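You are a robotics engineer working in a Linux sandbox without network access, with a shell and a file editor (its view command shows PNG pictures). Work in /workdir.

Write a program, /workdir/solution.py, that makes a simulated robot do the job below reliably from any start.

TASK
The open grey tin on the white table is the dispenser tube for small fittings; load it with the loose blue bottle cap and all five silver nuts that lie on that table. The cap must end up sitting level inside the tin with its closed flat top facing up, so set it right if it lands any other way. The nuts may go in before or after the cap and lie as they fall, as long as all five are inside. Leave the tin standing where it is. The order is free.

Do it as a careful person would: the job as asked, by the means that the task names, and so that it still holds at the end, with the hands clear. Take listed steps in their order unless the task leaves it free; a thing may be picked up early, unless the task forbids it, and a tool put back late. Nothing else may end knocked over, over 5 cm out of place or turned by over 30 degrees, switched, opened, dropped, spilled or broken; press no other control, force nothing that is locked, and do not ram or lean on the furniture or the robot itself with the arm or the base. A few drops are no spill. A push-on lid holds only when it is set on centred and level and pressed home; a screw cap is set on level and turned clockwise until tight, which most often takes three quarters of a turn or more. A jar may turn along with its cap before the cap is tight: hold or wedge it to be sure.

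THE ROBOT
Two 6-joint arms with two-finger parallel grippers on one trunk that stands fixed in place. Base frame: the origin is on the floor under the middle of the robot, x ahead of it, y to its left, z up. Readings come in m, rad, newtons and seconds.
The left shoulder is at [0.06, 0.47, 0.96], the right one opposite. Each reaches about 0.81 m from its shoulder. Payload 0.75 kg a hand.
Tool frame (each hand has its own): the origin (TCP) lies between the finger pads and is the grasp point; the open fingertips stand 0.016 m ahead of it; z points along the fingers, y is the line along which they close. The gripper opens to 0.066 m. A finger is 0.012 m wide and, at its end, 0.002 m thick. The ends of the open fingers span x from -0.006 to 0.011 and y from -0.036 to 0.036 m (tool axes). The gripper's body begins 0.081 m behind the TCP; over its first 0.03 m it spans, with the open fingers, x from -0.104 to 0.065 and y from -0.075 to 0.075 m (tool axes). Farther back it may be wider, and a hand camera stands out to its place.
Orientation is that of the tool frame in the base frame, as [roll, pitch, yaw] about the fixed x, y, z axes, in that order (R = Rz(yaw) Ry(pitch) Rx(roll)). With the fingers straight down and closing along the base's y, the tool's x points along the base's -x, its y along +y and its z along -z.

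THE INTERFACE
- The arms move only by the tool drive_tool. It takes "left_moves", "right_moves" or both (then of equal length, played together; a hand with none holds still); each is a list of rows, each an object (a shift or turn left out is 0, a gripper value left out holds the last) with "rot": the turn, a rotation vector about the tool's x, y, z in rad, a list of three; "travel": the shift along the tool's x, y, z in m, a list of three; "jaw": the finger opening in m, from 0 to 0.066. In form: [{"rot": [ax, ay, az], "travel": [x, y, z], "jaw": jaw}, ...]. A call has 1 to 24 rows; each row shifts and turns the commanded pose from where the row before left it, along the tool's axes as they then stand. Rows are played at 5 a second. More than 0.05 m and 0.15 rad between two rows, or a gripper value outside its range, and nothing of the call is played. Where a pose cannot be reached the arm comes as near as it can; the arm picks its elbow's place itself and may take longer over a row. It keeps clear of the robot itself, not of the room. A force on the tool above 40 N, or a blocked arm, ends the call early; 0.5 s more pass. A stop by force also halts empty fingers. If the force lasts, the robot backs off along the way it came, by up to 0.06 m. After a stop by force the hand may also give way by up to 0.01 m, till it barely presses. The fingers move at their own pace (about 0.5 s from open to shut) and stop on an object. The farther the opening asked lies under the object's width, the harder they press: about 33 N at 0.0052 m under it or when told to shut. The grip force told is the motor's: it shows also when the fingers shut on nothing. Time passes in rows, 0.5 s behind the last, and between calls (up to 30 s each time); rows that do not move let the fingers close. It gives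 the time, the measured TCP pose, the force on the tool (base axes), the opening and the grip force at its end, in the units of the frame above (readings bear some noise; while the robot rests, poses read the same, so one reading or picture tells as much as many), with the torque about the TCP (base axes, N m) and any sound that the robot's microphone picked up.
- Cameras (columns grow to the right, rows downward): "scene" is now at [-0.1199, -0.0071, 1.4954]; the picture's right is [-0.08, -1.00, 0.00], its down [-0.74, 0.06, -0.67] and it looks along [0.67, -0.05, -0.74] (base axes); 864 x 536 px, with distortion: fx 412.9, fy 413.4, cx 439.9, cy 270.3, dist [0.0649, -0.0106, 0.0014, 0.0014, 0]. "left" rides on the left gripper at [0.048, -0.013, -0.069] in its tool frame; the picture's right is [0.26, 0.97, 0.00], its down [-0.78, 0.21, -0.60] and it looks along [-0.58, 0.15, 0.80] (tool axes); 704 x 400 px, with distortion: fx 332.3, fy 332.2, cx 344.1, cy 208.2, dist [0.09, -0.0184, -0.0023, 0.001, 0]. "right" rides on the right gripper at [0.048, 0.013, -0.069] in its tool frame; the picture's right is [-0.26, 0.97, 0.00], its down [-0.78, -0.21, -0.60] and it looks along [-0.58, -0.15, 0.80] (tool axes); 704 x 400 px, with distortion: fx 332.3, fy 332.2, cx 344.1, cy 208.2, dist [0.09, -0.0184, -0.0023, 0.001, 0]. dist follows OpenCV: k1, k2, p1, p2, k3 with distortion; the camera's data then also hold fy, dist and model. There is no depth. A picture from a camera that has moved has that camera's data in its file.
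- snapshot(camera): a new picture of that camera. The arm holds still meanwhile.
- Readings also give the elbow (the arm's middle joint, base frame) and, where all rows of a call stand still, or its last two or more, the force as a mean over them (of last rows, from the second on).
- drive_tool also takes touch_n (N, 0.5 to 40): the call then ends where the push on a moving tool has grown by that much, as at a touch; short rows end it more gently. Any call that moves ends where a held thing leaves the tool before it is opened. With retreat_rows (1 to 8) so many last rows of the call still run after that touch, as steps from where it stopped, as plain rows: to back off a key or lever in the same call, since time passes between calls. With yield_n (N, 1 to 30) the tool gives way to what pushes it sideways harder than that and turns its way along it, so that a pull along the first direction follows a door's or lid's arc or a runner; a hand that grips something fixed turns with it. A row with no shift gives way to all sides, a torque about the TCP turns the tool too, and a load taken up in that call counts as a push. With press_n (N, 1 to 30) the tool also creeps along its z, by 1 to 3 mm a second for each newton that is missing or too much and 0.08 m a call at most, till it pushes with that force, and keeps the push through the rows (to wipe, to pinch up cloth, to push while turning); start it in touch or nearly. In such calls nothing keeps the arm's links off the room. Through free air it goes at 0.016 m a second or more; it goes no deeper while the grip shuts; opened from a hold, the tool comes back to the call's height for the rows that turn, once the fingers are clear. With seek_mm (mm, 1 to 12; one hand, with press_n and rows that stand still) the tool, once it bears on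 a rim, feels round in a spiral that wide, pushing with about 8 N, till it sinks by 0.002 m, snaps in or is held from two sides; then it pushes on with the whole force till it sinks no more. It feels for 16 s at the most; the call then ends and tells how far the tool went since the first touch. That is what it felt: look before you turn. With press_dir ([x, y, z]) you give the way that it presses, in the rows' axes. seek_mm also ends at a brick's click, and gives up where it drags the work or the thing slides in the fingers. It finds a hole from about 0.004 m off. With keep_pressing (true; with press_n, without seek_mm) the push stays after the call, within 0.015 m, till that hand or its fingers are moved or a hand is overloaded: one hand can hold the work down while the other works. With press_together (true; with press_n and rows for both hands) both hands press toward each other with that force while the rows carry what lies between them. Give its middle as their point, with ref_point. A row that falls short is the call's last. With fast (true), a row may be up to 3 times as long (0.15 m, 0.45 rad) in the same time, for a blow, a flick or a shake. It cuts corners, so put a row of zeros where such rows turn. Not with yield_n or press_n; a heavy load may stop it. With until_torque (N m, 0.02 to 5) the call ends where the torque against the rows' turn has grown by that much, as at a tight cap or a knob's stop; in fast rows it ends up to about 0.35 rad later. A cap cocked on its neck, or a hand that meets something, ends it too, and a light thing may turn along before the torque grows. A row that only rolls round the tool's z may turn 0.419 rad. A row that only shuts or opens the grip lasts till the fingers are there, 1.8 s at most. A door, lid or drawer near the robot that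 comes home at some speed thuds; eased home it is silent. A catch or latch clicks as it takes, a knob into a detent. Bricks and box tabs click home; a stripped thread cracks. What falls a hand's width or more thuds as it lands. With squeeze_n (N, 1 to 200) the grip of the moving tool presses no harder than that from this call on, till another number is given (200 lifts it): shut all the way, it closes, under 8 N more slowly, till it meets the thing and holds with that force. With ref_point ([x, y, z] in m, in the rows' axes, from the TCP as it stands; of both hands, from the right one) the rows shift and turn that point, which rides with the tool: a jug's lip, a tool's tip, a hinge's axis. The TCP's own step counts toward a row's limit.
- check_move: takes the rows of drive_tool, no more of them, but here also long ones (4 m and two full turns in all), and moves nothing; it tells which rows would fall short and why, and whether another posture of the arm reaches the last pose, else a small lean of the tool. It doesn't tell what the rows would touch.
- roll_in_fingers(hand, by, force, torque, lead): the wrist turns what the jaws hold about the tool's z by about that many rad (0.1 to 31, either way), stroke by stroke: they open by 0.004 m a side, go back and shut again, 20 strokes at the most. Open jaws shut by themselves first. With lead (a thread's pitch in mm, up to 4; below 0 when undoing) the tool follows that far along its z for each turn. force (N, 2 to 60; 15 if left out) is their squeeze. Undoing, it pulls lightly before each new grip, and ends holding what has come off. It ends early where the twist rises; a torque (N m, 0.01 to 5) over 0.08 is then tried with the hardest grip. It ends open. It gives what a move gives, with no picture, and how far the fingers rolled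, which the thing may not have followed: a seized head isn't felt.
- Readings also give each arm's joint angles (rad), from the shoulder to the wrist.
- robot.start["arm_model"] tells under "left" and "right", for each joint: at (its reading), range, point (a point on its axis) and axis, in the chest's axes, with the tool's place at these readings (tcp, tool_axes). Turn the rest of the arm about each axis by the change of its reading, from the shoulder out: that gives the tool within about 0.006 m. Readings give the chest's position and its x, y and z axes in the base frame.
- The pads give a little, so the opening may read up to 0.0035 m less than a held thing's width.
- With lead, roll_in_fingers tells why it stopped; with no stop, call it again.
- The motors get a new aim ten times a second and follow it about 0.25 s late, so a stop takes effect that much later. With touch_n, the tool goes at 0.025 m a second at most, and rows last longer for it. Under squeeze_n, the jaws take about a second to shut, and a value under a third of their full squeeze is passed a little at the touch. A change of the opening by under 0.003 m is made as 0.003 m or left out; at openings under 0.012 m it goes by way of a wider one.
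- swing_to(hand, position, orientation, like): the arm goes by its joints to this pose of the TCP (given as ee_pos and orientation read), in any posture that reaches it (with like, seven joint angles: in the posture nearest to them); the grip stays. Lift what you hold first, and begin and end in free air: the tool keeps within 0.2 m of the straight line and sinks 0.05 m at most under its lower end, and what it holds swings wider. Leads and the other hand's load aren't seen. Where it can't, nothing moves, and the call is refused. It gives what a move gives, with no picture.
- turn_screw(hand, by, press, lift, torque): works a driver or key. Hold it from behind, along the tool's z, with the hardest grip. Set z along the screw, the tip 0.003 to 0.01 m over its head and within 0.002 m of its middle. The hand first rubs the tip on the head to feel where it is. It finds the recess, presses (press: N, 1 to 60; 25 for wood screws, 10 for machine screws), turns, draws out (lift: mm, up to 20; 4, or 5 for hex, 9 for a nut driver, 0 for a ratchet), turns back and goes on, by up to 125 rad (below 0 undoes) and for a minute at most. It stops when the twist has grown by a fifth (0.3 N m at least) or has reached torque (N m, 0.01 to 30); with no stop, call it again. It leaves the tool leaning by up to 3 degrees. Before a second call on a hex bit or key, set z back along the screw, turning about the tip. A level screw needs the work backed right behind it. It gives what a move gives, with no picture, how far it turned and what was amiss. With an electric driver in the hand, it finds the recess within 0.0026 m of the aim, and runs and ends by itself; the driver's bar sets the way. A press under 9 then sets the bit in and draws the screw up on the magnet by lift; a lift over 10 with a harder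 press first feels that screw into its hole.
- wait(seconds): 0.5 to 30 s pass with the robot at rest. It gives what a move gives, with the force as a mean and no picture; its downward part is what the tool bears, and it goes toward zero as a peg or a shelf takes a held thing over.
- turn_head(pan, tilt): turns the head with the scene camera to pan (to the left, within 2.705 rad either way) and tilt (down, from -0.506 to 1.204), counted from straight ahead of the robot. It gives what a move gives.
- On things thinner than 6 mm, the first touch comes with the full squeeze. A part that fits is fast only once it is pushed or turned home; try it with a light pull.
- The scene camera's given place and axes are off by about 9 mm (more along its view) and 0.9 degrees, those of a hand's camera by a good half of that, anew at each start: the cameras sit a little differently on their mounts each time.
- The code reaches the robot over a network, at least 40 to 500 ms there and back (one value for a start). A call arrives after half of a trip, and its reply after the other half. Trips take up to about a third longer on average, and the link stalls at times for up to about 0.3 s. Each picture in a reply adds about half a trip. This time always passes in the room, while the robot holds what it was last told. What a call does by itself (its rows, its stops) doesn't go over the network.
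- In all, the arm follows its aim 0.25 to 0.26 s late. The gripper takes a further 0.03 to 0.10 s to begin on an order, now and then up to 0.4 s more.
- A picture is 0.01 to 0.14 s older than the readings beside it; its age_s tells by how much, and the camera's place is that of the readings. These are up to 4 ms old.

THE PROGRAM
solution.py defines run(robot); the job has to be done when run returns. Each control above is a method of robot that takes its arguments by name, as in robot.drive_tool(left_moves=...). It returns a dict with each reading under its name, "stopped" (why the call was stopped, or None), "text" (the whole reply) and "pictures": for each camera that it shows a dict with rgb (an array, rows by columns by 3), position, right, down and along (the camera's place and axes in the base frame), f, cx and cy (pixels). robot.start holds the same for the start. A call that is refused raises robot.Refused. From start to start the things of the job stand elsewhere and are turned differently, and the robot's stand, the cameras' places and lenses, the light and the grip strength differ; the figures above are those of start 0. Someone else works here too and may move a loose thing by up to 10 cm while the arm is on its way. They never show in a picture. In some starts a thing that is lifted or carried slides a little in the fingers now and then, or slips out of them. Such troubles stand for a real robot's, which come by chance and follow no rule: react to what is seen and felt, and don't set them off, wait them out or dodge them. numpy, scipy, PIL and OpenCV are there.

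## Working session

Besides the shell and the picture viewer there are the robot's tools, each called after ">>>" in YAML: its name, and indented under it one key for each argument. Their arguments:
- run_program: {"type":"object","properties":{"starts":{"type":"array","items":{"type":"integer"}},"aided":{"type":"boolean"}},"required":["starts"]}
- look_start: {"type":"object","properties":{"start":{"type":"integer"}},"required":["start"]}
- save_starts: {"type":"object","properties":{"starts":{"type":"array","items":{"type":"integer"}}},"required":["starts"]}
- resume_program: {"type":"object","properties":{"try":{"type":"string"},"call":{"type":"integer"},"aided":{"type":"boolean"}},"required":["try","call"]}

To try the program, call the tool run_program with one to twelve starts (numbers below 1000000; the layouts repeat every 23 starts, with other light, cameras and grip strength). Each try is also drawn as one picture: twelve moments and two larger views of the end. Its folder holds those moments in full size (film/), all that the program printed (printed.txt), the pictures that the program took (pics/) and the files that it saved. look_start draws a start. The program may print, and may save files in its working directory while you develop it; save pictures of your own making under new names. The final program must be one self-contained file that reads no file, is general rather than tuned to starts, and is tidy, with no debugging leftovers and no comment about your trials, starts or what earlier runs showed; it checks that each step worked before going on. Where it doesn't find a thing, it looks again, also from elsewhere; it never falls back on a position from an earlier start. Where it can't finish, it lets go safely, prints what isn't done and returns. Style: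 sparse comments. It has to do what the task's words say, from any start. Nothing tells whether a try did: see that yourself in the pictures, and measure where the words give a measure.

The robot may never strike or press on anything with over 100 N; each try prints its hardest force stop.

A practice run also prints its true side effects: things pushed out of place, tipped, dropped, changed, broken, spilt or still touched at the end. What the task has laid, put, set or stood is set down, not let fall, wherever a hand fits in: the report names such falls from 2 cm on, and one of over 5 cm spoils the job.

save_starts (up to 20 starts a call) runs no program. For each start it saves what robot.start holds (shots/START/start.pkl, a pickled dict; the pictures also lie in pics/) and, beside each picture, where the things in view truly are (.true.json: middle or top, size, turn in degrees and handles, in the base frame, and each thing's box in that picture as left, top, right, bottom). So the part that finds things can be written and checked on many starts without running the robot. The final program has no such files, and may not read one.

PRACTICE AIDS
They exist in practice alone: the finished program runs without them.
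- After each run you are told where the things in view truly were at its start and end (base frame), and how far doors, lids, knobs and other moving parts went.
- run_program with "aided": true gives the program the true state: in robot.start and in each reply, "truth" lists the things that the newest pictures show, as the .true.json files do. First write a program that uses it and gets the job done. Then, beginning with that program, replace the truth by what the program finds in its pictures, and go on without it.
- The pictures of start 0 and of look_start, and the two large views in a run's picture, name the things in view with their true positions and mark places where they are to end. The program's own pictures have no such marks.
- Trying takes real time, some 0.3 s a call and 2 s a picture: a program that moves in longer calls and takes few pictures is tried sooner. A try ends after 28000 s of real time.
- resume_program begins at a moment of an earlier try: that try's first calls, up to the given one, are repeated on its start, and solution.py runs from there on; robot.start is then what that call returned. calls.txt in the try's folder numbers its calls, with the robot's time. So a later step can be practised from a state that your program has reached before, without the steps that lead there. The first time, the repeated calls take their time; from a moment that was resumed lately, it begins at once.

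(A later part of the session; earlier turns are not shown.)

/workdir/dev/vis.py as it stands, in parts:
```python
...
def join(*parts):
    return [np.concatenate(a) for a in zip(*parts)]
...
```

>>> run_program:
  starts: [219,220,221,222,223,224,225,226,227,228,229,230]

```text
start 219: the program ran to its end; ended at 181 s after 149 calls; force stops 0; side effects: none; picture: runs/018_start219/film.png
truly, at the start (base frame, m): cap middle [0.44, 0.096, 0.933], turned -90.0 degrees; nut middle [0.381, 0.093, 0.924], turned 176.0 degrees; spares tin middle [0.399, -0.03, 0.96], turned 173.0 degrees; nut middle [0.474, -0.281, 0.924], turned -39.0 degrees; nut middle [0.353, -0.131, 0.924], turned 90.0 degrees; nut middle [0.312, 0.274, 0.924], turned 33.0 degrees; nut middle [0.347, -0.313, 0.924], turned 77.0 degrees
truly, at the end (base frame, m): cap middle [0.41, -0.048, 0.937], turned -101.0 degrees; nut middle [0.421, -0.051, 0.954], turned -177.0 degrees; spares tin middle [0.399, -0.03, 0.96], turned 173.0 degrees; nut middle [0.407, -0.034, 0.954], turned -5.0 degrees; nut middle [0.376, -0.057, 0.932], turned -1.0 degrees; square adapter plate middle [0.573, -0.441, 0.929], turned -92.0 degrees; front dock contact block middle [0.56, -0.691, 0.984], slid to -0.0 (shut 0.0, open 0.003); front dock lock pin middle [0.542, -0.781, 0.985], slid to 0.0 (shut 0.0, open 0.026)
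truly, parts that move: front dock contact block slides from 0 (shut) to 3 (open) mm: -0 at the start, -0 to -0 on the way, -0 at the end; front dock lock pin slides from 0 (shut) to 26 (open) mm: 0 at the start, 0 to 0 on the way, 0 at the end; corner dock lock pin slides from 0 (shut) to 26 (open) mm: 0 at the start, 0 to 0 on the way, 0 at the end
The cap sits top up in the tin, and all the nuts are in.

start 220: the program ran to its end; ended at 180 s after 142 calls; force stops 0; side effects: none; picture: runs/018_start220/film.png
truly, at the start (base frame, m): cap middle [0.44, 0.197, 0.933], turned -90.0 degrees; tin top [0.361, 0.035, 0.924], turned -12.0 degrees; nut middle [0.426, 0.276, 0.924], turned 48.0 degrees; spares tin middle [0.361, 0.035, 0.96], turned -12.0 degrees; nut middle [0.488, -0.123, 0.924], turned 73.0 degrees; nut middle [0.31, -0.074, 0.924], turned 74.0 degrees; nut middle [0.346, 0.171, 0.924], turned -86.0 degrees; nut middle [0.4, -0.097, 0.924], turned -64.0 degrees; square adapter plate middle [0.573, -0.34, 0.929], turned -92.0 degrees; front dock contact block middle [0.56, -0.69, 0.984], slid to -0.0 (shut 0.0, open 0.003); front dock lock pin middle [0.542, -0.78, 0.985], slid to 0.0 (shut 0.0, open 0.026)
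truly, at the end (base frame, m): cap middle [0.368, 0.026, 0.937], turned -108.0 degrees; tin top [0.361, 0.035, 0.924], turned -12.0 degrees; nut middle [0.339, 0.011, 0.933], turned 143.0 degrees; spares tin middle [0.361, 0.035, 0.96], turned -12.0 degrees; nut middle [0.366, 0.028, 0.954], turned -180.0 degrees; nut middle [0.352, 0.059, 0.928], turned -86.0 degrees; nut middle [0.364, 0.044, 0.958], turned -124.0 degrees; nut middle [0.374, 0.063, 0.928], turned 95.0 degrees; front dock contact block middle [0.56, -0.69, 0.984], slid to -0.0 (shut 0.0, open 0.003); square adapter plate middle [0.573, -0.34, 0.929], turned -92.0 degrees; front dock lock pin middle [0.542, -0.78, 0.985], slid to 0.0 (shut 0.0, open 0.026)
truly, parts that move: front dock contact block slides from 0 (shut) to 3 (open) mm: -0 at the start, -0 to -0 on the way, -0 at the end; front dock lock pin slides from 0 (shut) to 26 (open) mm: 0 at the start, 0 to 0 on the way, 0 at the end; corner dock lock pin slides from 0 (shut) to 26 (open) mm: 0 at the start, 0 to 0 on the way, 0 at the end; corner dock contact block slides from 0 (shut) to 3 (open) mm: 2 at the start, 2 to 2 on the way, 2 at the end
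Trouble: the nut is not where it lay.
The cap sits top up in the tin, and all the nuts are in.

start 221: the program ran to its end; ended at 223 s after 148 calls; force stops 0; side effects: none; picture: runs/018_start221/film.png
truly, at the start (base frame, m): cap middle [0.49, 0.221, 0.933], turned -90.0 degrees; nut middle [0.349, 0.205, 0.924], turned 90.0 degrees; spares tin middle [0.436, 0.051, 0.96], turned 168.0 degrees; nut middle [0.421, -0.087, 0.924], turned -11.0 degrees; nut middle [0.39, -0.053, 0.924], turned 21.0 degrees; nut middle [0.368, 0.239, 0.924], turned -126.0 degrees; nut middle [0.349, -0.001, 0.924], turned 125.0 degrees; square adapter plate middle [0.623, -0.317, 0.929], turned -92.0 degrees; front dock contact block middle [0.61, -0.74, 0.984], slid to -0.0 (shut 0.0, open 0.003)
truly, at the end (base frame, m): cap middle [0.443, 0.039, 0.937], turned -111.0 degrees; tin top [0.436, 0.051, 0.924], turned 169.0 degrees; nut middle [0.451, 0.04, 0.954], turned 126.0 degrees; spares tin middle [0.436, 0.051, 0.96], turned 169.0 degrees; nut middle [0.414, 0.077, 0.932], turned 52.0 degrees; nut middle [0.472, 0.045, 0.932], turned -86.0 degrees; nut middle [0.432, 0.05, 0.954], turned -170.0 degrees; square adapter plate middle [0.623, -0.317, 0.929], turned -92.0 degrees
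truly, parts that move: front dock contact block slides from 0 (shut) to 3 (open) mm: -0 at the start, -0 to -0 on the way, -0 at the end; corner dock lock pin slides from 0 (shut) to 26 (open) mm: 0 at the start, 0 to 0 on the way, 0 at the end; corner dock contact block slides from 0 (shut) to 3 (open) mm: 2 at the start, 2 to 2 on the way, 2 at the end
The cap sits top up in the tin, and all the nuts are in.

start 222: the program ran to its end; ended at 216 s after 149 calls; force stops 0; side effects: none; picture: runs/018_start222/film.png
truly, at the start (base frame, m): cap middle [0.49, 0.164, 0.933], turned -90.0 degrees; nut middle [0.343, 0.029, 0.924], turned -45.0 degrees; spares tin middle [0.456, 0.014, 0.96], turned 132.0 degrees; nut middle [0.578, -0.133, 0.924], turned -58.0 degrees; nut middle [0.361, -0.053, 0.924], turned -97.0 degrees; nut middle [0.38, 0.262, 0.924], turned -123.0 degrees; nut middle [0.428, -0.21, 0.924], turned -18.0 degrees; square adapter plate middle [0.623, -0.373, 0.929], turned -92.0 degrees; front dock contact block middle [0.61, -0.74, 0.984], slid to -0.0 (shut 0.0, open 0.003)
truly, at the end (base frame, m): cap middle [0.466, 0.0, 0.937], turned -105.0 degrees; nut middle [0.486, 0.001, 0.958], turned 118.0 degrees; spares tin middle [0.456, 0.013, 0.96], turned 132.0 degrees; nut middle [0.459, -0.003, 0.954], turned -163.0 degrees; nut middle [0.486, 0.027, 0.928], turned -167.0 degrees; square adapter plate middle [0.623, -0.373, 0.929], turned -92.0 degrees
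truly, parts that move: front dock contact block slides from 0 (shut) to 3 (open) mm: -0 at the start, -0 to -0 on the way, -0 at the end; corner dock lock pin slides from 0 (shut) to 26 (open) mm: 0 at the start, 0 to 0 on the way, 0 at the end; corner dock contact block slides from 0 (shut) to 3 (open) mm: 2 at the start, 2 to 2 on the way, 2 at the end
The cap sits top up in the tin, and all the nuts are in.

start 223: the program ran to its end; ended at 236 s after 155 calls; force stops 0; side effects: none; picture: runs/018_start223/film.png
truly, at the start (base frame, m): cap middle [0.54, 0.121, 0.933], turned -90.0 degrees; nut middle [0.42, 0.055, 0.924], turned -161.0 degrees; spares tin middle [0.518, 0.003, 0.96], turned -90.0 degrees; nut middle [0.651, -0.214, 0.924], turned -11.0 degrees; nut middle [0.492, -0.254, 0.924], turned -158.0 degrees; nut middle [0.441, 0.274, 0.924], turned 118.0 degrees; nut middle [0.414, -0.264, 0.924], turned 83.0 degrees
truly, at the end (base frame, m): cap middle [0.53, -0.012, 0.937], turned -94.0 degrees; nut middle [0.547, -0.018, 0.954], turned -49.0 degrees; spares tin middle [0.518, 0.003, 0.96], turned -91.0 degrees; nut middle [0.536, 0.031, 0.928], turned -42.0 degrees; nut middle [0.539, -0.01, 0.959], turned -135.0 degrees; nut middle [0.55, 0.017, 0.928], turned -89.0 degrees; front dock contact block middle [0.66, -0.591, 0.984], slid to -0.0 (shut 0.0, open 0.003); front dock lock pin middle [0.642, -0.681, 0.985], slid to 0.0 (shut 0.0, open 0.026)
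truly, parts that move: front dock contact block slides from 0 (shut) to 3 (open) mm: -0 at the start, -0 to -0 on the way, -0 at the end; front dock lock pin slides from 0 (shut) to 26 (open) mm: 0 at the start, 0 to 0 on the way, 0 at the end; corner dock lock pin slides from 0 (shut) to 26 (open) mm: 0 at the start, 0 to 0 on the way, 0 at the end
The cap sits top up in the tin, and all the nuts are in.

start 224: the program ran to its end; ended at 224 s after 156 calls; force stops 0; side effects: none; picture: runs/018_start224/film.png
truly, at the start (base frame, m): cap middle [0.54, 0.147, 0.933], turned -90.0 degrees; nut middle [0.385, 0.009, 0.924], turned -161.0 degrees; spares tin middle [0.478, 0.015, 0.96], turned -35.0 degrees; nut middle [0.539, -0.204, 0.924], turned 124.0 degrees; nut middle [0.438, -0.165, 0.924], turned 81.0 degrees; nut middle [0.513, 0.313, 0.924], turned -20.0 degrees; nut middle [0.459, -0.109, 0.924], turned -103.0 degrees; front dock contact block middle [0.66, -0.59, 0.984], slid to -0.0 (shut 0.0, open 0.003); front dock lock pin middle [0.642, -0.68, 0.985], slid to 0.0 (shut 0.0, open 0.026); square adapter plate middle [0.673, -0.39, 0.929], turned -92.0 degrees
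truly, at the end (base frame, m): cap middle [0.491, -0.001, 0.937], turned -94.0 degrees; nut middle [0.505, -0.013, 0.958], turned 45.0 degrees; spares tin middle [0.478, 0.015, 0.96], turned -35.0 degrees; nut middle [0.493, -0.006, 0.954], turned 177.0 degrees; front dock contact block middle [0.66, -0.59, 0.984], slid to -0.0 (shut 0.0, open 0.003)
truly, parts that move: front dock contact block slides from 0 (shut) to 3 (open) mm: -0 at the start, -0 to -0 on the way, -0 at the end; front dock lock pin slides from 0 (shut) to 26 (open) mm: 0 at the start, 0 to 0 on the way, 0 at the end; corner dock lock pin slides from 0 (shut) to 26 (open) mm: 0 at the start, 0 to 0 on the way, 0 at the end; corner dock contact block slides from 0 (shut) to 3 (open) mm: 2 at the start, 2 to 2 on the way, 2 at the end
The cap sits top up in the tin, and all the nuts are in.

start 225: the program ran to its end; ended at 240 s after 145 calls; force stops 0; side effects: none; picture: runs/018_start225/film.png
truly, at the start (base frame, m): cap middle [0.44, 0.258, 0.933], turned -90.0 degrees; nut middle [0.467, 0.199, 0.924], turned 86.0 degrees; spares tin middle [0.321, 0.129, 0.96], turned -101.0 degrees; nut middle [0.296, -0.016, 0.924], turned 36.0 degrees; nut middle [0.441, 0.048, 0.924], turned -127.0 degrees; nut middle [0.294, 0.228, 0.924], turned 175.0 degrees; nut middle [0.451, -0.138, 0.924], turned 128.0 degrees; front dock contact block middle [0.56, -0.69, 0.984], slid to -0.0 (shut 0.0, open 0.003); square adapter plate middle [0.573, -0.279, 0.929], turned -92.0 degrees; front dock lock pin middle [0.542, -0.78, 0.985], slid to 0.0 (shut 0.0, open 0.026)
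truly, at the end (base frame, m): cap middle [0.317, 0.128, 0.937], turned -108.0 degrees; tin top [0.32, 0.129, 0.924], turned -101.0 degrees; nut middle [0.327, 0.129, 0.954], turned 68.0 degrees; spares tin middle [0.32, 0.129, 0.96], turned -101.0 degrees; nut middle [0.336, 0.108, 0.932], turned 40.0 degrees; nut middle [0.316, 0.162, 0.932], turned 123.0 degrees; nut middle [0.293, 0.112, 0.932], turned 137.0 degrees; nut middle [0.33, 0.158, 0.928], turned -69.0 degrees; front dock contact block middle [0.56, -0.69, 0.984], slid to -0.0 (shut 0.0, open 0.003); square adapter plate middle [0.573, -0.279, 0.929], turned -92.0 degrees; front dock lock pin middle [0.542, -0.78, 0.985], slid to 0.0 (shut 0.0, open 0.026)
truly, parts that move: front dock contact block slides from 0 (shut) to 3 (open) mm: -0 at the start, -0 to -0 on the way, -0 at the end; front dock lock pin slides from 0 (shut) to 26 (open) mm: 0 at the start, 0 to 0 on the way, 0 at the end; corner dock lock pin slides from 0 (shut) to 26 (open) mm: 0 at the start, 0 to 0 on the way, 0 at the end; corner dock contact block slides from 0 (shut) to 3 (open) mm: 2 at the start, 2 to 2 on the way, 2 at the end
The cap sits top up in the tin, and all the nuts are in.

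start 226: the program ran to its end; ended at 179 s after 141 calls; force stops 0; side effects: none; picture: runs/018_start226/film.png
truly, at the start (base frame, m): cap middle [0.44, 0.167, 0.933], turned -90.0 degrees; tin top [0.35, 0.013, 0.924], turned 33.0 degrees; nut middle [0.317, 0.213, 0.924], turned 5.0 degrees; spares tin middle [0.35, 0.013, 0.96], turned 33.0 degrees; nut middle [0.46, -0.175, 0.924], turned 115.0 degrees; nut middle [0.379, -0.136, 0.924], turned 115.0 degrees; nut middle [0.379, 0.185, 0.924], turned -137.0 degrees; nut middle [0.441, -0.123, 0.924], turned 3.0 degrees; square adapter plate middle [0.573, -0.37, 0.929], turned -92.0 degrees; front dock contact block middle [0.56, -0.79, 0.984], slid to -0.0 (shut 0.0, open 0.003)
truly, at the end (base frame, m): cap middle [0.354, 0.006, 0.937], turned -108.0 degrees; tin top [0.35, 0.013, 0.924], turned 33.0 degrees; nut middle [0.346, 0.016, 0.954], turned 6.0 degrees; spares tin middle [0.35, 0.013, 0.96], turned 33.0 degrees; nut middle [0.344, 0.016, 0.966], turned 111.0 degrees; nut middle [0.362, 0.009, 0.954], turned -175.0 degrees; nut middle [0.358, 0.008, 0.962], turned -5.0 degrees; square adapter plate middle [0.573, -0.37, 0.929], turned -92.0 degrees
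truly, parts that move: front dock contact block slides from 0 (shut) to 3 (open) mm: -0 at the start, -0 to -0 on the way, -0 at the end; corner dock lock pin slides from 0 (shut) to 26 (open) mm: 0 at the start, 0 to 0 on the way, 0 at the end; corner dock contact block slides from 0 (shut) to 3 (open) mm: 2 at the start, 2 to 2 on the way, 2 at the end
The cap sits top up in the tin, and all the nuts are in.

start 227: the program ran to its end; ended at 187 s after 139 calls; force stops 0; side effects: none; picture: runs/018_start227/film.png
truly, at the start (base frame, m): cap middle [0.54, 0.125, 0.933], turned -90.0 degrees; nut middle [0.518, 0.211, 0.924], turned 177.0 degrees; spares tin middle [0.465, -0.044, 0.96], turned -104.0 degrees; nut middle [0.489, -0.206, 0.924], turned -72.0 degrees; nut middle [0.402, -0.201, 0.924], turned 162.0 degrees; nut middle [0.399, 0.249, 0.924], turned 22.0 degrees; nut middle [0.424, -0.142, 0.924], turned -162.0 degrees; square adapter plate middle [0.673, -0.413, 0.929], turned -92.0 degrees
truly, at the end (base frame, m): cap middle [0.475, -0.06, 0.937], turned -106.0 degrees; tin top [0.463, -0.044, 0.924], turned -104.0 degrees; nut middle [0.49, -0.05, 0.958], turned 1.0 degrees; spares tin middle [0.463, -0.044, 0.96], turned -104.0 degrees; nut middle [0.444, -0.015, 0.932], turned 112.0 degrees; nut middle [0.466, -0.022, 0.928], turned -65.0 degrees; nut middle [0.488, -0.069, 0.954], turned 162.0 degrees; nut middle [0.472, -0.043, 0.954], turned 167.0 degrees
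truly, parts that move: corner dock lock pin slides from 0 (shut) to 26 (open) mm: 0 at the start, 0 to 0 on the way, 0 at the end
Trouble: the nut is not where it lay.
The cap sits top up in the tin, and all the nuts are in.

start 228: the program ran to its end; ended at 236 s after 151 calls; force stops 0; side effects: none; picture: runs/018_start228/film.png
truly, at the start (base frame, m): cap middle [0.49, 0.215, 0.933], turned -90.0 degrees; nut middle [0.388, 0.126, 0.924], turned 157.0 degrees; spares tin middle [0.45, 0.03, 0.96], turned 66.0 degrees; nut middle [0.534, -0.181, 0.924], turned 109.0 degrees; nut middle [0.337, -0.094, 0.924], turned 57.0 degrees; nut middle [0.524, 0.265, 0.924], turned -55.0 degrees; nut middle [0.361, -0.188, 0.924], turned -166.0 degrees; square adapter plate middle [0.623, -0.322, 0.929], turned -92.0 degrees; front dock contact block middle [0.61, -0.74, 0.984], slid to -0.0 (shut 0.0, open 0.003)
truly, at the end (base frame, m): cap middle [0.461, 0.019, 0.937], turned -106.0 degrees; nut middle [0.451, 0.026, 0.954], turned 136.0 degrees; spares tin middle [0.45, 0.03, 0.96], turned 65.0 degrees; nut middle [0.456, 0.054, 0.928], turned -103.0 degrees; nut middle [0.453, -0.005, 0.954], turned 62.0 degrees; nut middle [0.475, 0.05, 0.928], turned 30.0 degrees; square adapter plate middle [0.623, -0.322, 0.929], turned -92.0 degrees
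truly, parts that move: front dock contact block slides from 0 (shut) to 3 (open) mm: -0 at the start, -0 to -0 on the way, -0 at the end; corner dock lock pin slides from 0 (shut) to 26 (open) mm: 0 at the start, 0 to 0 on the way, 0 at the end; corner dock contact block slides from 0 (shut) to 3 (open) mm: 2 at the start, 2 to 2 on the way, 2 at the end
The cap sits top up in the tin, and all the nuts are in.

start 229: the program ran to its end; ended at 196 s after 157 calls; force stops 0; side effects: none; picture: runs/018_start229/film.png
truly, at the start (base frame, m): cap middle [0.511, 0.14, 0.933], turned -90.0 degrees; tin top [0.384, -0.007, 0.924], turned 61.0 degrees; nut middle [0.374, 0.209, 0.924], turned 141.0 degrees; spares tin middle [0.384, -0.007, 0.96], turned 61.0 degrees; nut middle [0.581, -0.15, 0.924], turned -103.0 degrees; nut middle [0.519, -0.081, 0.924], turned -104.0 degrees; nut middle [0.418, 0.158, 0.924], turned -109.0 degrees; nut middle [0.362, -0.199, 0.924], turned 143.0 degrees
truly, at the end (base frame, m): cap middle [0.391, -0.026, 0.937], turned -112.0 degrees; tin top [0.384, -0.007, 0.924], turned 61.0 degrees; nut middle [0.393, -0.025, 0.954], turned 122.0 degrees; spares tin middle [0.384, -0.007, 0.96], turned 61.0 degrees; nut middle [0.393, -0.007, 0.954], turned -118.0 degrees; nut middle [0.39, 0.006, 0.928], turned -130.0 degrees; front dock contact block middle [0.56, -0.69, 0.984], slid to -0.0 (shut 0.0, open 0.003); square adapter plate middle [0.643, -0.397, 0.929], turned -92.0 degrees
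truly, parts that move: front dock contact block slides from 0 (shut) to 3 (open) mm: -0 at the start, -0 to -0 on the way, -0 at the end; corner dock lock pin slides from 0 (shut) to 26 (open) mm: 0 at the start, 0 to 0 on the way, 0 at the end; corner dock contact block slides from 0 (shut) to 3 (open) mm: 2 at the start, 2 to 2 on the way, 2 at the end
The cap sits top up in the tin, and all the nuts are in.

start 230: the program ran to its end; ended at 243 s after 144 calls; force stops 0; side effects: none; picture: runs/018_start230/film.png
truly, at the start (base frame, m): cap middle [0.53, 0.09, 0.933], turned -90.0 degrees; tin top [0.404, -0.036, 0.924], turned -149.0 degrees; nut middle [0.366, 0.164, 0.924], turned 54.0 degrees; spares tin middle [0.404, -0.036, 0.96], turned -149.0 degrees; nut middle [0.586, -0.17, 0.924], turned 18.0 degrees; nut middle [0.334, -0.141, 0.924], turned 179.0 degrees; nut middle [0.532, 0.16, 0.924], turned -70.0 degrees; nut middle [0.577, -0.205, 0.924], turned -99.0 degrees
truly, at the end (base frame, m): cap middle [0.414, -0.054, 0.937], turned -107.0 degrees; nut middle [0.408, -0.059, 0.958], turned -80.0 degrees; spares tin middle [0.404, -0.036, 0.96], turned -149.0 degrees; nut middle [0.388, -0.018, 0.928], turned 125.0 degrees; nut middle [0.428, -0.059, 0.954], turned 41.0 degrees; square adapter plate middle [0.663, -0.447, 0.929], turned -92.0 degrees
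truly, parts that move: front dock contact block slides from 0 (shut) to 3 (open) mm: -0 at the start, -0 to -0 on the way, -0 at the end; corner dock lock pin slides from 0 (shut) to 26 (open) mm: 0 at the start, 0 to 0 on the way, 0 at the end; corner dock contact block slides from 0 (shut) to 3 (open) mm: 2 at the start, 2 to 2 on the way, 2 at the end
The cap sits top up in the tin, and all the nuts are in.
```

```bash
cd /workdir; cmp solution.py dev/final_a.py && echo same; ls runs | grep 018; ls runs/018_start219 runs/018_start219/pics runs/018_start219/film; cat runs/018_start219/printed.txt
```

```text
same
018_start219
018_start220
018_start221
018_start222
018_start223
018_start224
018_start225
018_start226
018_start227
018_start228
018_start229
018_start230
runs/018_start219:
calls.txt
film
film.png
pics
printed.txt
solution.py

runs/018_start219/film:
00_0s.png
01_13s.png
02_23s.png
03_45s.png
04_64s.png
05_81s.png
06_92s.png
07_109s.png
08_129s.png
09_151s.png
10_169s.png
11_181s.png

runs/018_start219/pics:
000_left.json
000_left.png
000_right.json
000_right.png
000_scene.json
000_scene.png
002_scene.json
002_scene.png
006_left.json
006_left.png
007_left.json
007_left.png
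009_left.json
009_left.png
012_left.json
012_left.png
014_left.json
014_left.png
024_left.json
024_left.png
038_right.json
038_right.png
039_right.json
039_right.png
043_right.json
043_right.png
044_right.json
044_right.png
049_left.json
049_left.png
055_left.json
055_left.png
058_left.json
058_left.png
063_left.json
063_left.png
075_right.json
075_right.png
077_right.json
077_right.png
079_right.json
079_right.png
087_right.json
087_right.png
100_right.json
100_right.png
104_right.json
104_right.png
107_right.json
107_right.png
116_right.json
116_right.png
126_right.json
126_right.png
129_right.json
129_right.png
131_right.json
131_right.png
136_right.json
136_right.png
154_left.json
154_left.png
157_left.json
157_left.png
159_left.json
159_left.png
166_left.json
166_left.png
176_scene.json
176_scene.png
The cap sits top up in the tin, and all the nuts are in.
```

View /workdir/runs/018_start219/film.png

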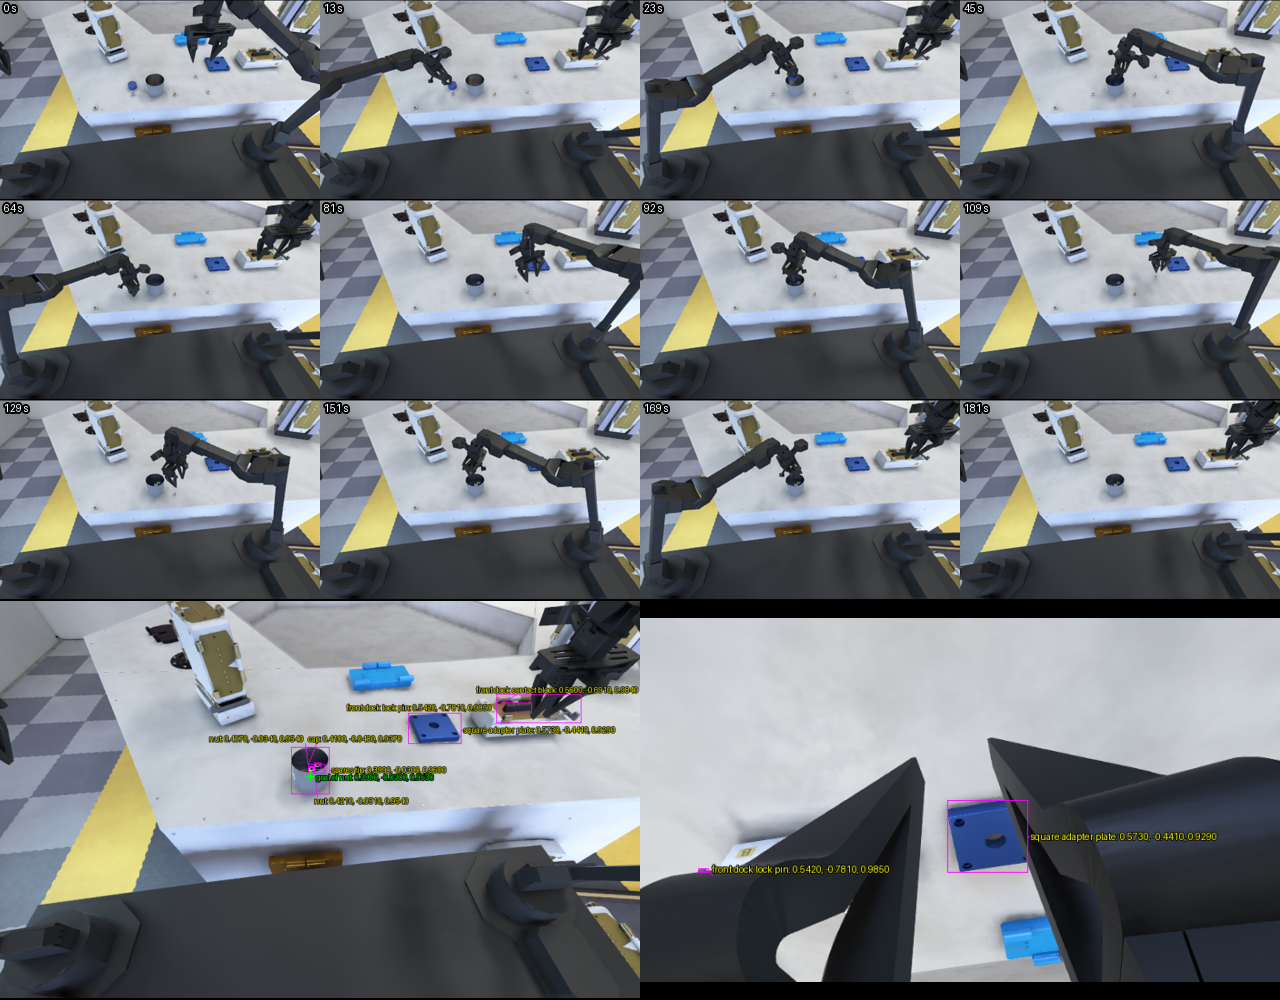

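```bash
cd /workdir; cat dev/lib.py | head -80; cat runs/018_start219/calls.txt | cut -c1-160 | head -70
```

```text
import glob,os
_d=os.path.dirname(os.path.abspath(__file__))
for _f in sorted(glob.glob(_d+'/src/[0-9]*.py')):
    exec(compile(open(_f).read(),_f,'exec'))
import pickle,json
def montage(ims, n, name='z.png', scale=1):
    ims=[np.clip(i,0,255).astype(np.uint8) for i in ims]
    ims=[np.dstack([i]*3) if i.ndim==2 else i for i in ims]
    while len(ims)%n: ims.append(np.zeros_like(ims[0]))
    m=np.vstack([np.hstack(ims[j:j+n]) for j in range(0,len(ims),n)])
    if scale!=1: m=cv2.resize(m,None,fx=scale,fy=scale,interpolation=cv2.INTER_AREA if scale<1 else cv2.INTER_CUBIC)
    cv2.imwrite(_d+'/'+name,m[...,::-1])
def shot(i):
    s=pickle.load(open(f'{_d}/../shots/{i}/start.pkl','rb'))
    return s,json.load(open(f'{_d}/../shots/{i}/pics/000_scene.true.json'))['things']
np.set_printoptions(precision=1,suppress=True,linewidth=200)
def logged(path):
    out=[]
    for e in pickle.load(open(path,'rb')):
        if 'view' in e:
            v=View.__new__(View); v.__dict__.update(e['view']); v.rgb=v.rgb.astype(np.float32); v.grey=v.rgb.mean(2); v.free=v.free.astype(np.float32); e['view']=v
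        out.append(e)
    return out
def shade(v):
    im=v.rgb.copy(); edge=cv2.morphologyEx(v.free,cv2.MORPH_GRADIENT,np.ones((3,3)))>0; im[edge]=(255,0,0); return im
def note(*a): print(*a)
1 2.4 s drive_tool
2 2.5 s snapshot
3 7.0 s drive_tool
4 7.8 s drive_tool
5 7.9 s snapshot
6 8.1 s snapshot
7 10.1 s drive_tool
8 10.2 s snapshot
9 12.8 s drive_tool
10 12.9 s snapshot
11 14.3 s drive_tool
12 14.4 s snapshot
13 15.5 s drive_tool
14 16.5 s drive_tool
15 18.0 s drive_tool
16 20.6 s drive_tool
17 21.4 s drive_tool
18 22.2 s drive_tool
19 23.1 s drive_tool
20 23.2 s snapshot
21 24.4 s drive_tool
22 25.2 s drive_tool
23 26.2 s drive_tool
24 27.1 s drive_tool
25 27.9 s drive_tool
26 28.7 s drive_tool
27 29.5 s drive_tool
28 30.5 s drive_tool
29 32.2 s drive_tool
30 36.0 s drive_tool
31 39.1 s drive_tool
32 39.2 s snapshot
33 39.4 s snapshot
34 45.0 s drive_tool
35 45.9 s drive_tool
36 46.0 s snapshot
37 46.3 s snapshot
38 51.4 s drive_tool
39 54.5 s drive_tool
40 55.4 s drive_tool
41 55.5 s snapshot
42 57.9 s drive_tool
43 58.7 s drive_tool
44 59.5 s drive_tool
45 60.3 s drive_tool
46 60.4 s snapshot
47 61.7 s drive_tool
48 62.6 s drive_tool
49 62.7 s snapshot
50 63.8 s drive_tool
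51 64.8 s drive_tool
52 67.7 s drive_tool
53 67.8 s snapshot
54 69.1 s drive_tool
55 69.9 s drive_tool
56 70.8 s drive_tool
57 71.7 s drive_tool
58 73.1 s drive_tool
59 74.8 s drive_tool
60 79.1 s drive_tool
61 81.3 s drive_tool
62 81.4 s snapshot
63 84.7 s drive_tool
64 84.9 s snapshot
65 86.2 s drive_tool
66 86.3 s snapshot
67 87.5 s drive_tool
68 88.5 s drive_tool
69 91.9 s drive_tool
70 92.7 s drive_tool
```

```bash
cd /workdir; cat runs/018_start219/pics/044_right.json; echo; cat > dev/chk.py <<'EOF'
import sys,glob,json,os,numpy as np,cv2
run=sys.argv[1]
rows=[]
for d in sorted(glob.glob(f'/workdir/runs/{run}_start*')):
    fs=sorted(f for f in glob.glob(d+'/pics/*.png'))
    print(d[-3:], ' '.join(os.path.basename(f)[:5] for f in fs))
EOF
python dev/chk.py 018; grep -n "^def \|^class \|    def " solution.py
```

```text
{"position": [0.3966, -0.0122, 1.1415], "right": [0.8562, -0.5033, 0.1173], "down": [-0.5166, -0.8272, 0.2212], "along": [-0.0144, -0.2499, -0.9681], "f": 332.3, "cx": 344.1, "cy": 208.2, "fy": 332.2, "dist": [0.09, -0.0184, -0.0023, 0.001, 0], "model": "radial", "age_s": 0.035}
219 000_l 000_r 000_s 002_s 006_l 007_l 009_l 012_l 014_l 024_l 038_r 039_r 043_r 044_r 049_l 055_l 058_l 063_l 075_r 077_r 079_r 087_r 100_r 104_r 107_r 116_r 126_r 129_r 131_r 136_r 154_l 157_l 159_l 166_l 176_s
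220 000_l 000_r 000_s 002_s 004_l 005_l 008_l 011_l 015_l 023_l 040_l 041_l 044_l 046_l 049_s 051_r 054_r 055_r 057_r 060_r 063_r 068_r 080_r 083_r 086_r 091_r 101_r 105_r 108_r 113_r 125_l 127_l 129_l 134_l 145_l 148_l 150_l 154_l 167_s
221 000_l 000_r 000_s 002_s 004_l 005_l 008_l 012_l 015_l 024_l 039_l 040_l 044_l 047_l 049_l 054_l 068_l 071_l 073_l 079_l 092_r 093_r 096_r 098_r 102_r 108_r 121_r 124_r 128_r 134_r 150_r 152_r 156_r 165_r 176_s
222 000_l 000_r 000_s 002_s 004_l 005_l 008_l 010_l 012_l 017_l 033_l 034_l 038_l 040_l 043_l 051_l 064_r 065_r 068_r 070_r 072_r 079_r 094_r 097_r 100_r 106_r 119_r 124_r 133_r 140_r 154_l 156_l 159_l 165_l 176_s
223 000_l 000_r 000_s 002_s 004_l 005_l 009_l 014_l 019_l 027_l 042_l 043_l 048_r 049_r 052_r 054_r 056_r 063_r 079_r 081_r 086_r 093_r 108_l 112_l 115_l 122_l 132_l 136_l 138_l 143_l 157_r 162_r 165_r 172_r 183_s
224 000_l 000_r 000_s 002_s 004_l 005_l 009_l 013_l 015_l 021_l 037_l 038_l 042_l 047_l 050_l 056_l 073_r 074_r 077_r 079_r 084_r 094_r 109_r 111_r 113_r 120_r 136_r 138_r 141_r 147_r 161_l 164_l 167_l 173_l 184_s
225 000_l 000_r 000_s 002_s 004_l 006_l 008_l 011_l 013_l 019_l 034_l 035_l 038_l 041_l 045_l 052_l 065_r 066_r 069_r 071_r 074_r 082_r 098_r 100_r 104_r 112_r 132_l 137_l 140_l 146_l 155_l 157_l 159_l 164_l 174_s
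226 000_l 000_r 000_s 002_s 004_l 005_l 008_l 011_l 015_l 020_l 034_r 035_r 039_r 040_r 045_l 048_l 050_l 055_l 065_l 069_l 073_l 081_l 094_r 097_r 102_r 110_r 122_r 125_r 129_r 133_r 143_r 146_r 149_r 155_r 165_s
227 000_l 000_r 000_s 001_s 003_l 004_l 008_l 012_l 014_l 024_l 036_r 037_r 041_r 042_r 046_l 049_l 051_s 053_r 056_r 058_r 063_r 072_r 074_r 078_r 083_r 096_r 098_r 101_r 107_r 119_l 121_l 123_l 131_l 144_l 147_l 149_l 155_l 164_s
228 000_l 000_r 000_s 002_s 004_l 005_l 008_l 011_l 014_l 019_l 035_l 036_l 040_r 041_r 044_r 046_r 049_r 055_r 071_l 073_l 077_l 082_l 095_r 098_r 101_r 108_r 128_r 133_r 135_r 141_r 156_l 159_l 161_l 168_l 180_s
229 000_l 000_r 000_s 002_s 004_l 005_l 008_l 011_l 015_l 021_l 039_r 040_r 044_r 045_r 049_r 051_r 055_r 060_r 074_r 079_r 085_r 091_r 104_l 106_l 110_l 118_l 135_l 137_l 140_l 145_l 162_r 166_r 169_r 173_r 183_s
230 000_l 000_r 000_s 004_s 006_l 007_l 012_l 016_l 018_l 024_l 039_r 040_r 044_r 045_r 051_l 055_l 057_l 063_l 076_r 079_r 081_r 087_r 099_l 101_l 104_l 110_l 123_r 128_r 130_r 137_r 148_r 151_r 156_r 163_r 174_s
26:class Trouble(Exception):
30:def turn(vector):
34:def turn_of(matrix):
38:def length(v):
42:def unit(v):
46:def spoke(angle):
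50:def spokes(n):
54:def bearing(v):
58:def wrap(angle, period=2 * np.pi):
62:def apart(a, b):
66:def at_height(p, z):
70:def box_points(low, high, step):
75:def square(centre, half):
79:def in_bounds(points):
85:def within(pos, area):
91:def sample(image, uv):
97:class View:
100:    def __init__(self, picture):
112:    def placed(self, pose):
117:    def moved(self, shift, rotation=(0, 0, 0)):
124:    def project(self, points):
137:    def on_plane(self, uv, z):
144:    def without(self, solids):
147:    def through(self, opening):
150:    def masked(self, mask):
155:    def sees(self, points):
158:    def flattened(self, image, area, z, step):
165:    def blueness(self):
174:class Edges:
182:    def __add__(self, other):
185:    def in_picture(self, view):
193:def edges(points, along, outward, sign, shown=True):
199:def nearest_edges(view, image, outline, span):
216:class Fit:
221:    def share(self, part=slice(None)):
225:def trace(image, model, start, sigma, spans):
241:def sharp_edges(view):
248:    def evidence(uv, normals):
255:def peaks(score, floor, width):
262:def around(grid_image, radius, n):
269:def hull_mask(view, solids):
280:def disc_points(radius, height):
285:class Thing:
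297:    def size(self):
301:    def ready(self):
306:    def rolls(self):
310:    def axes(self):
313:    def points(self):
317:def cylinder(eye, middle, axis, radius, height, sign):
336:def ring(middle, radius, n, sign):
344:def tin_outline(eye, foot):
350:def tin_guesses(view, area):
363:def fit_tin(view, guess, sigma):
365:    def model(x):
373:def find_tin(view, area, sigma):
385:def fit_range(view, image, guess, outline, start, spans):
389:    def placed(x):
392:    def model(x):
400:def slide(view, thing, outline, reach, step, evidence):
412:def best(things):
416:def cap_spots(view, area):
429:def cap_outline(eye, place, axis):
433:def cap_lies(view, cap, floor):
441:def tell_ends(view, cap, outmost):
455:def find_cap(view, guess):
459:    def blue_border(uv, inward):
462:    def outline(eye, place, spin):
480:def find_cap_in_tin(view, tin):
485:    def blue_edge(uv, inward):
488:    def outline(cap):
498:def bare_places(view, corners):
509:def nut_spots(view, area):
536:def bore_outline(eye, top):
544:def find_flat_nut(view, guess, reach):
557:    def outline(eye, place, _):
572:def standing_outline(eye, nut):
586:def find_nut(view, guess, reach):
603:class Pose:
607:    def __matmul__(self, other):
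610:    def inverse(self):
613:    def place(self, points):
616:    def shifted(self, shift):
619:    def back(self, distance):
623:def hand_axes(yaw, pitch=0.0):
628:def finger_sections(jaw, depths):
640:def finger_points(jaw):
654:def finger_outline(jaw):
666:def find_mount(view, jaw, guess):
693:class Arm:
696:    def __init__(self, robot, side):
707:    def update(self, reply):
713:    def pose(self):
717:    def reach(self):
721:    def as_read(self, pose):
724:    def azimuth(self, pos):
727:    def wrist(self, read):
730:    def joints(self, read):
740:    def pose_at(self, joints):
747:    def reaches(self, pose):
754:    def eased(self, pose):
764:    def line(self, start, goal, step=0.04):
766:        def spelled(pose):
777:    def drive(self, rows, **options):
784:    def follow(self, poses, band=DEAD_BAND, jaw=None, jaw_at=0):
806:    def settle(self, goal, within):
813:    def move(self, goal, within=0.002, step=0.012):
817:    def points(self, pose):
820:    def raised(self, pose):
826:    def travel(self, goal, jaw=None, within=0.01):
834:    def set_jaw(self, jaw, **options):
837:    def park(self):
842:    def look(self):
852:    def correct(self, shift, rotation=(0, 0, 0)):
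867:def gap_to(points, foot, radius, height, bore=-np.inf):
874:def leaning(arm, target, lean, twist):
879:def swung(axes, yaw):
884:def cheapest(options):
888:def slant(ray):
892:def vantage(arm, target, distance, cost=slant):
907:def way_in(arm, tin, axes, grasp, load, aside):
928:def delivery(arm, tin, grasp, load, aside=np.zeros(3)):
947:class Grasp:
961:    def pitch(self):
965:    def loose(self):
968:    def holds(self, width):
971:    def pose(self, thing):
974:    def load(self, thing):
978:def nut_grasps(nut):
991:def cap_grasps(arm, cap):
1003:def tin_grasps(cap):
1017:def turnings(cap, grasp):
1027:def clearance(pose, jaw, way_out, tin, others):
1039:def grasp_options(arm, thing, tin, others):
1054:def resting_pose(arm, axes, load, places, tin, others):
1079:class Job:
1080:    def __init__(self, robot):
1092:    def tin_points(self):
1095:    def in_tin(self, place):
1098:    def others(self, thing):
1101:    def nearest_arm(self, place):
1104:    def survey(self, pan=None):
1122:    def align(self, arm, sigma):
1130:    def aim(self, arm, target, distance, cost):
1137:    def calibrate(self, arm):
1148:    def use(self, arm):
1155:    def look_into_tin(self, arm):
1164:    def look_at_table(self, arm, guess):
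1166:        def cost(ray):
1178:    def inspect(self, arm, guess):
1187:    def searches(self, kind):
1207:    def candidates(self, kind):
1216:    def find(self, kind):
1233:    def resting_pose(self, arm, thing, axes, load):
1241:    def missed(self, thing):
1245:    def plan(self, arm, thing):
1270:    def choose(self, thing, favourite=None):
1280:    def refine(self, arm, thing):
1288:    def enter(self, arm, path, jaw=None):
1301:    def pick(self, arm, thing, grasp):
1319:    def release(self, jaw):
1326:    def set_down(self, axes):
1338:    def deliver(self):
1354:    def carry(self, thing, seen_by):
1371:    def empty_hand(self):
1386:    def cap_step(self):
1396:    def nut_step(self):
1402:    def stand_clear(self):
1406:    def persist(self, step, tries):
1423:    def report(self):
1437:    def work(self):
1444:def run(robot):
```

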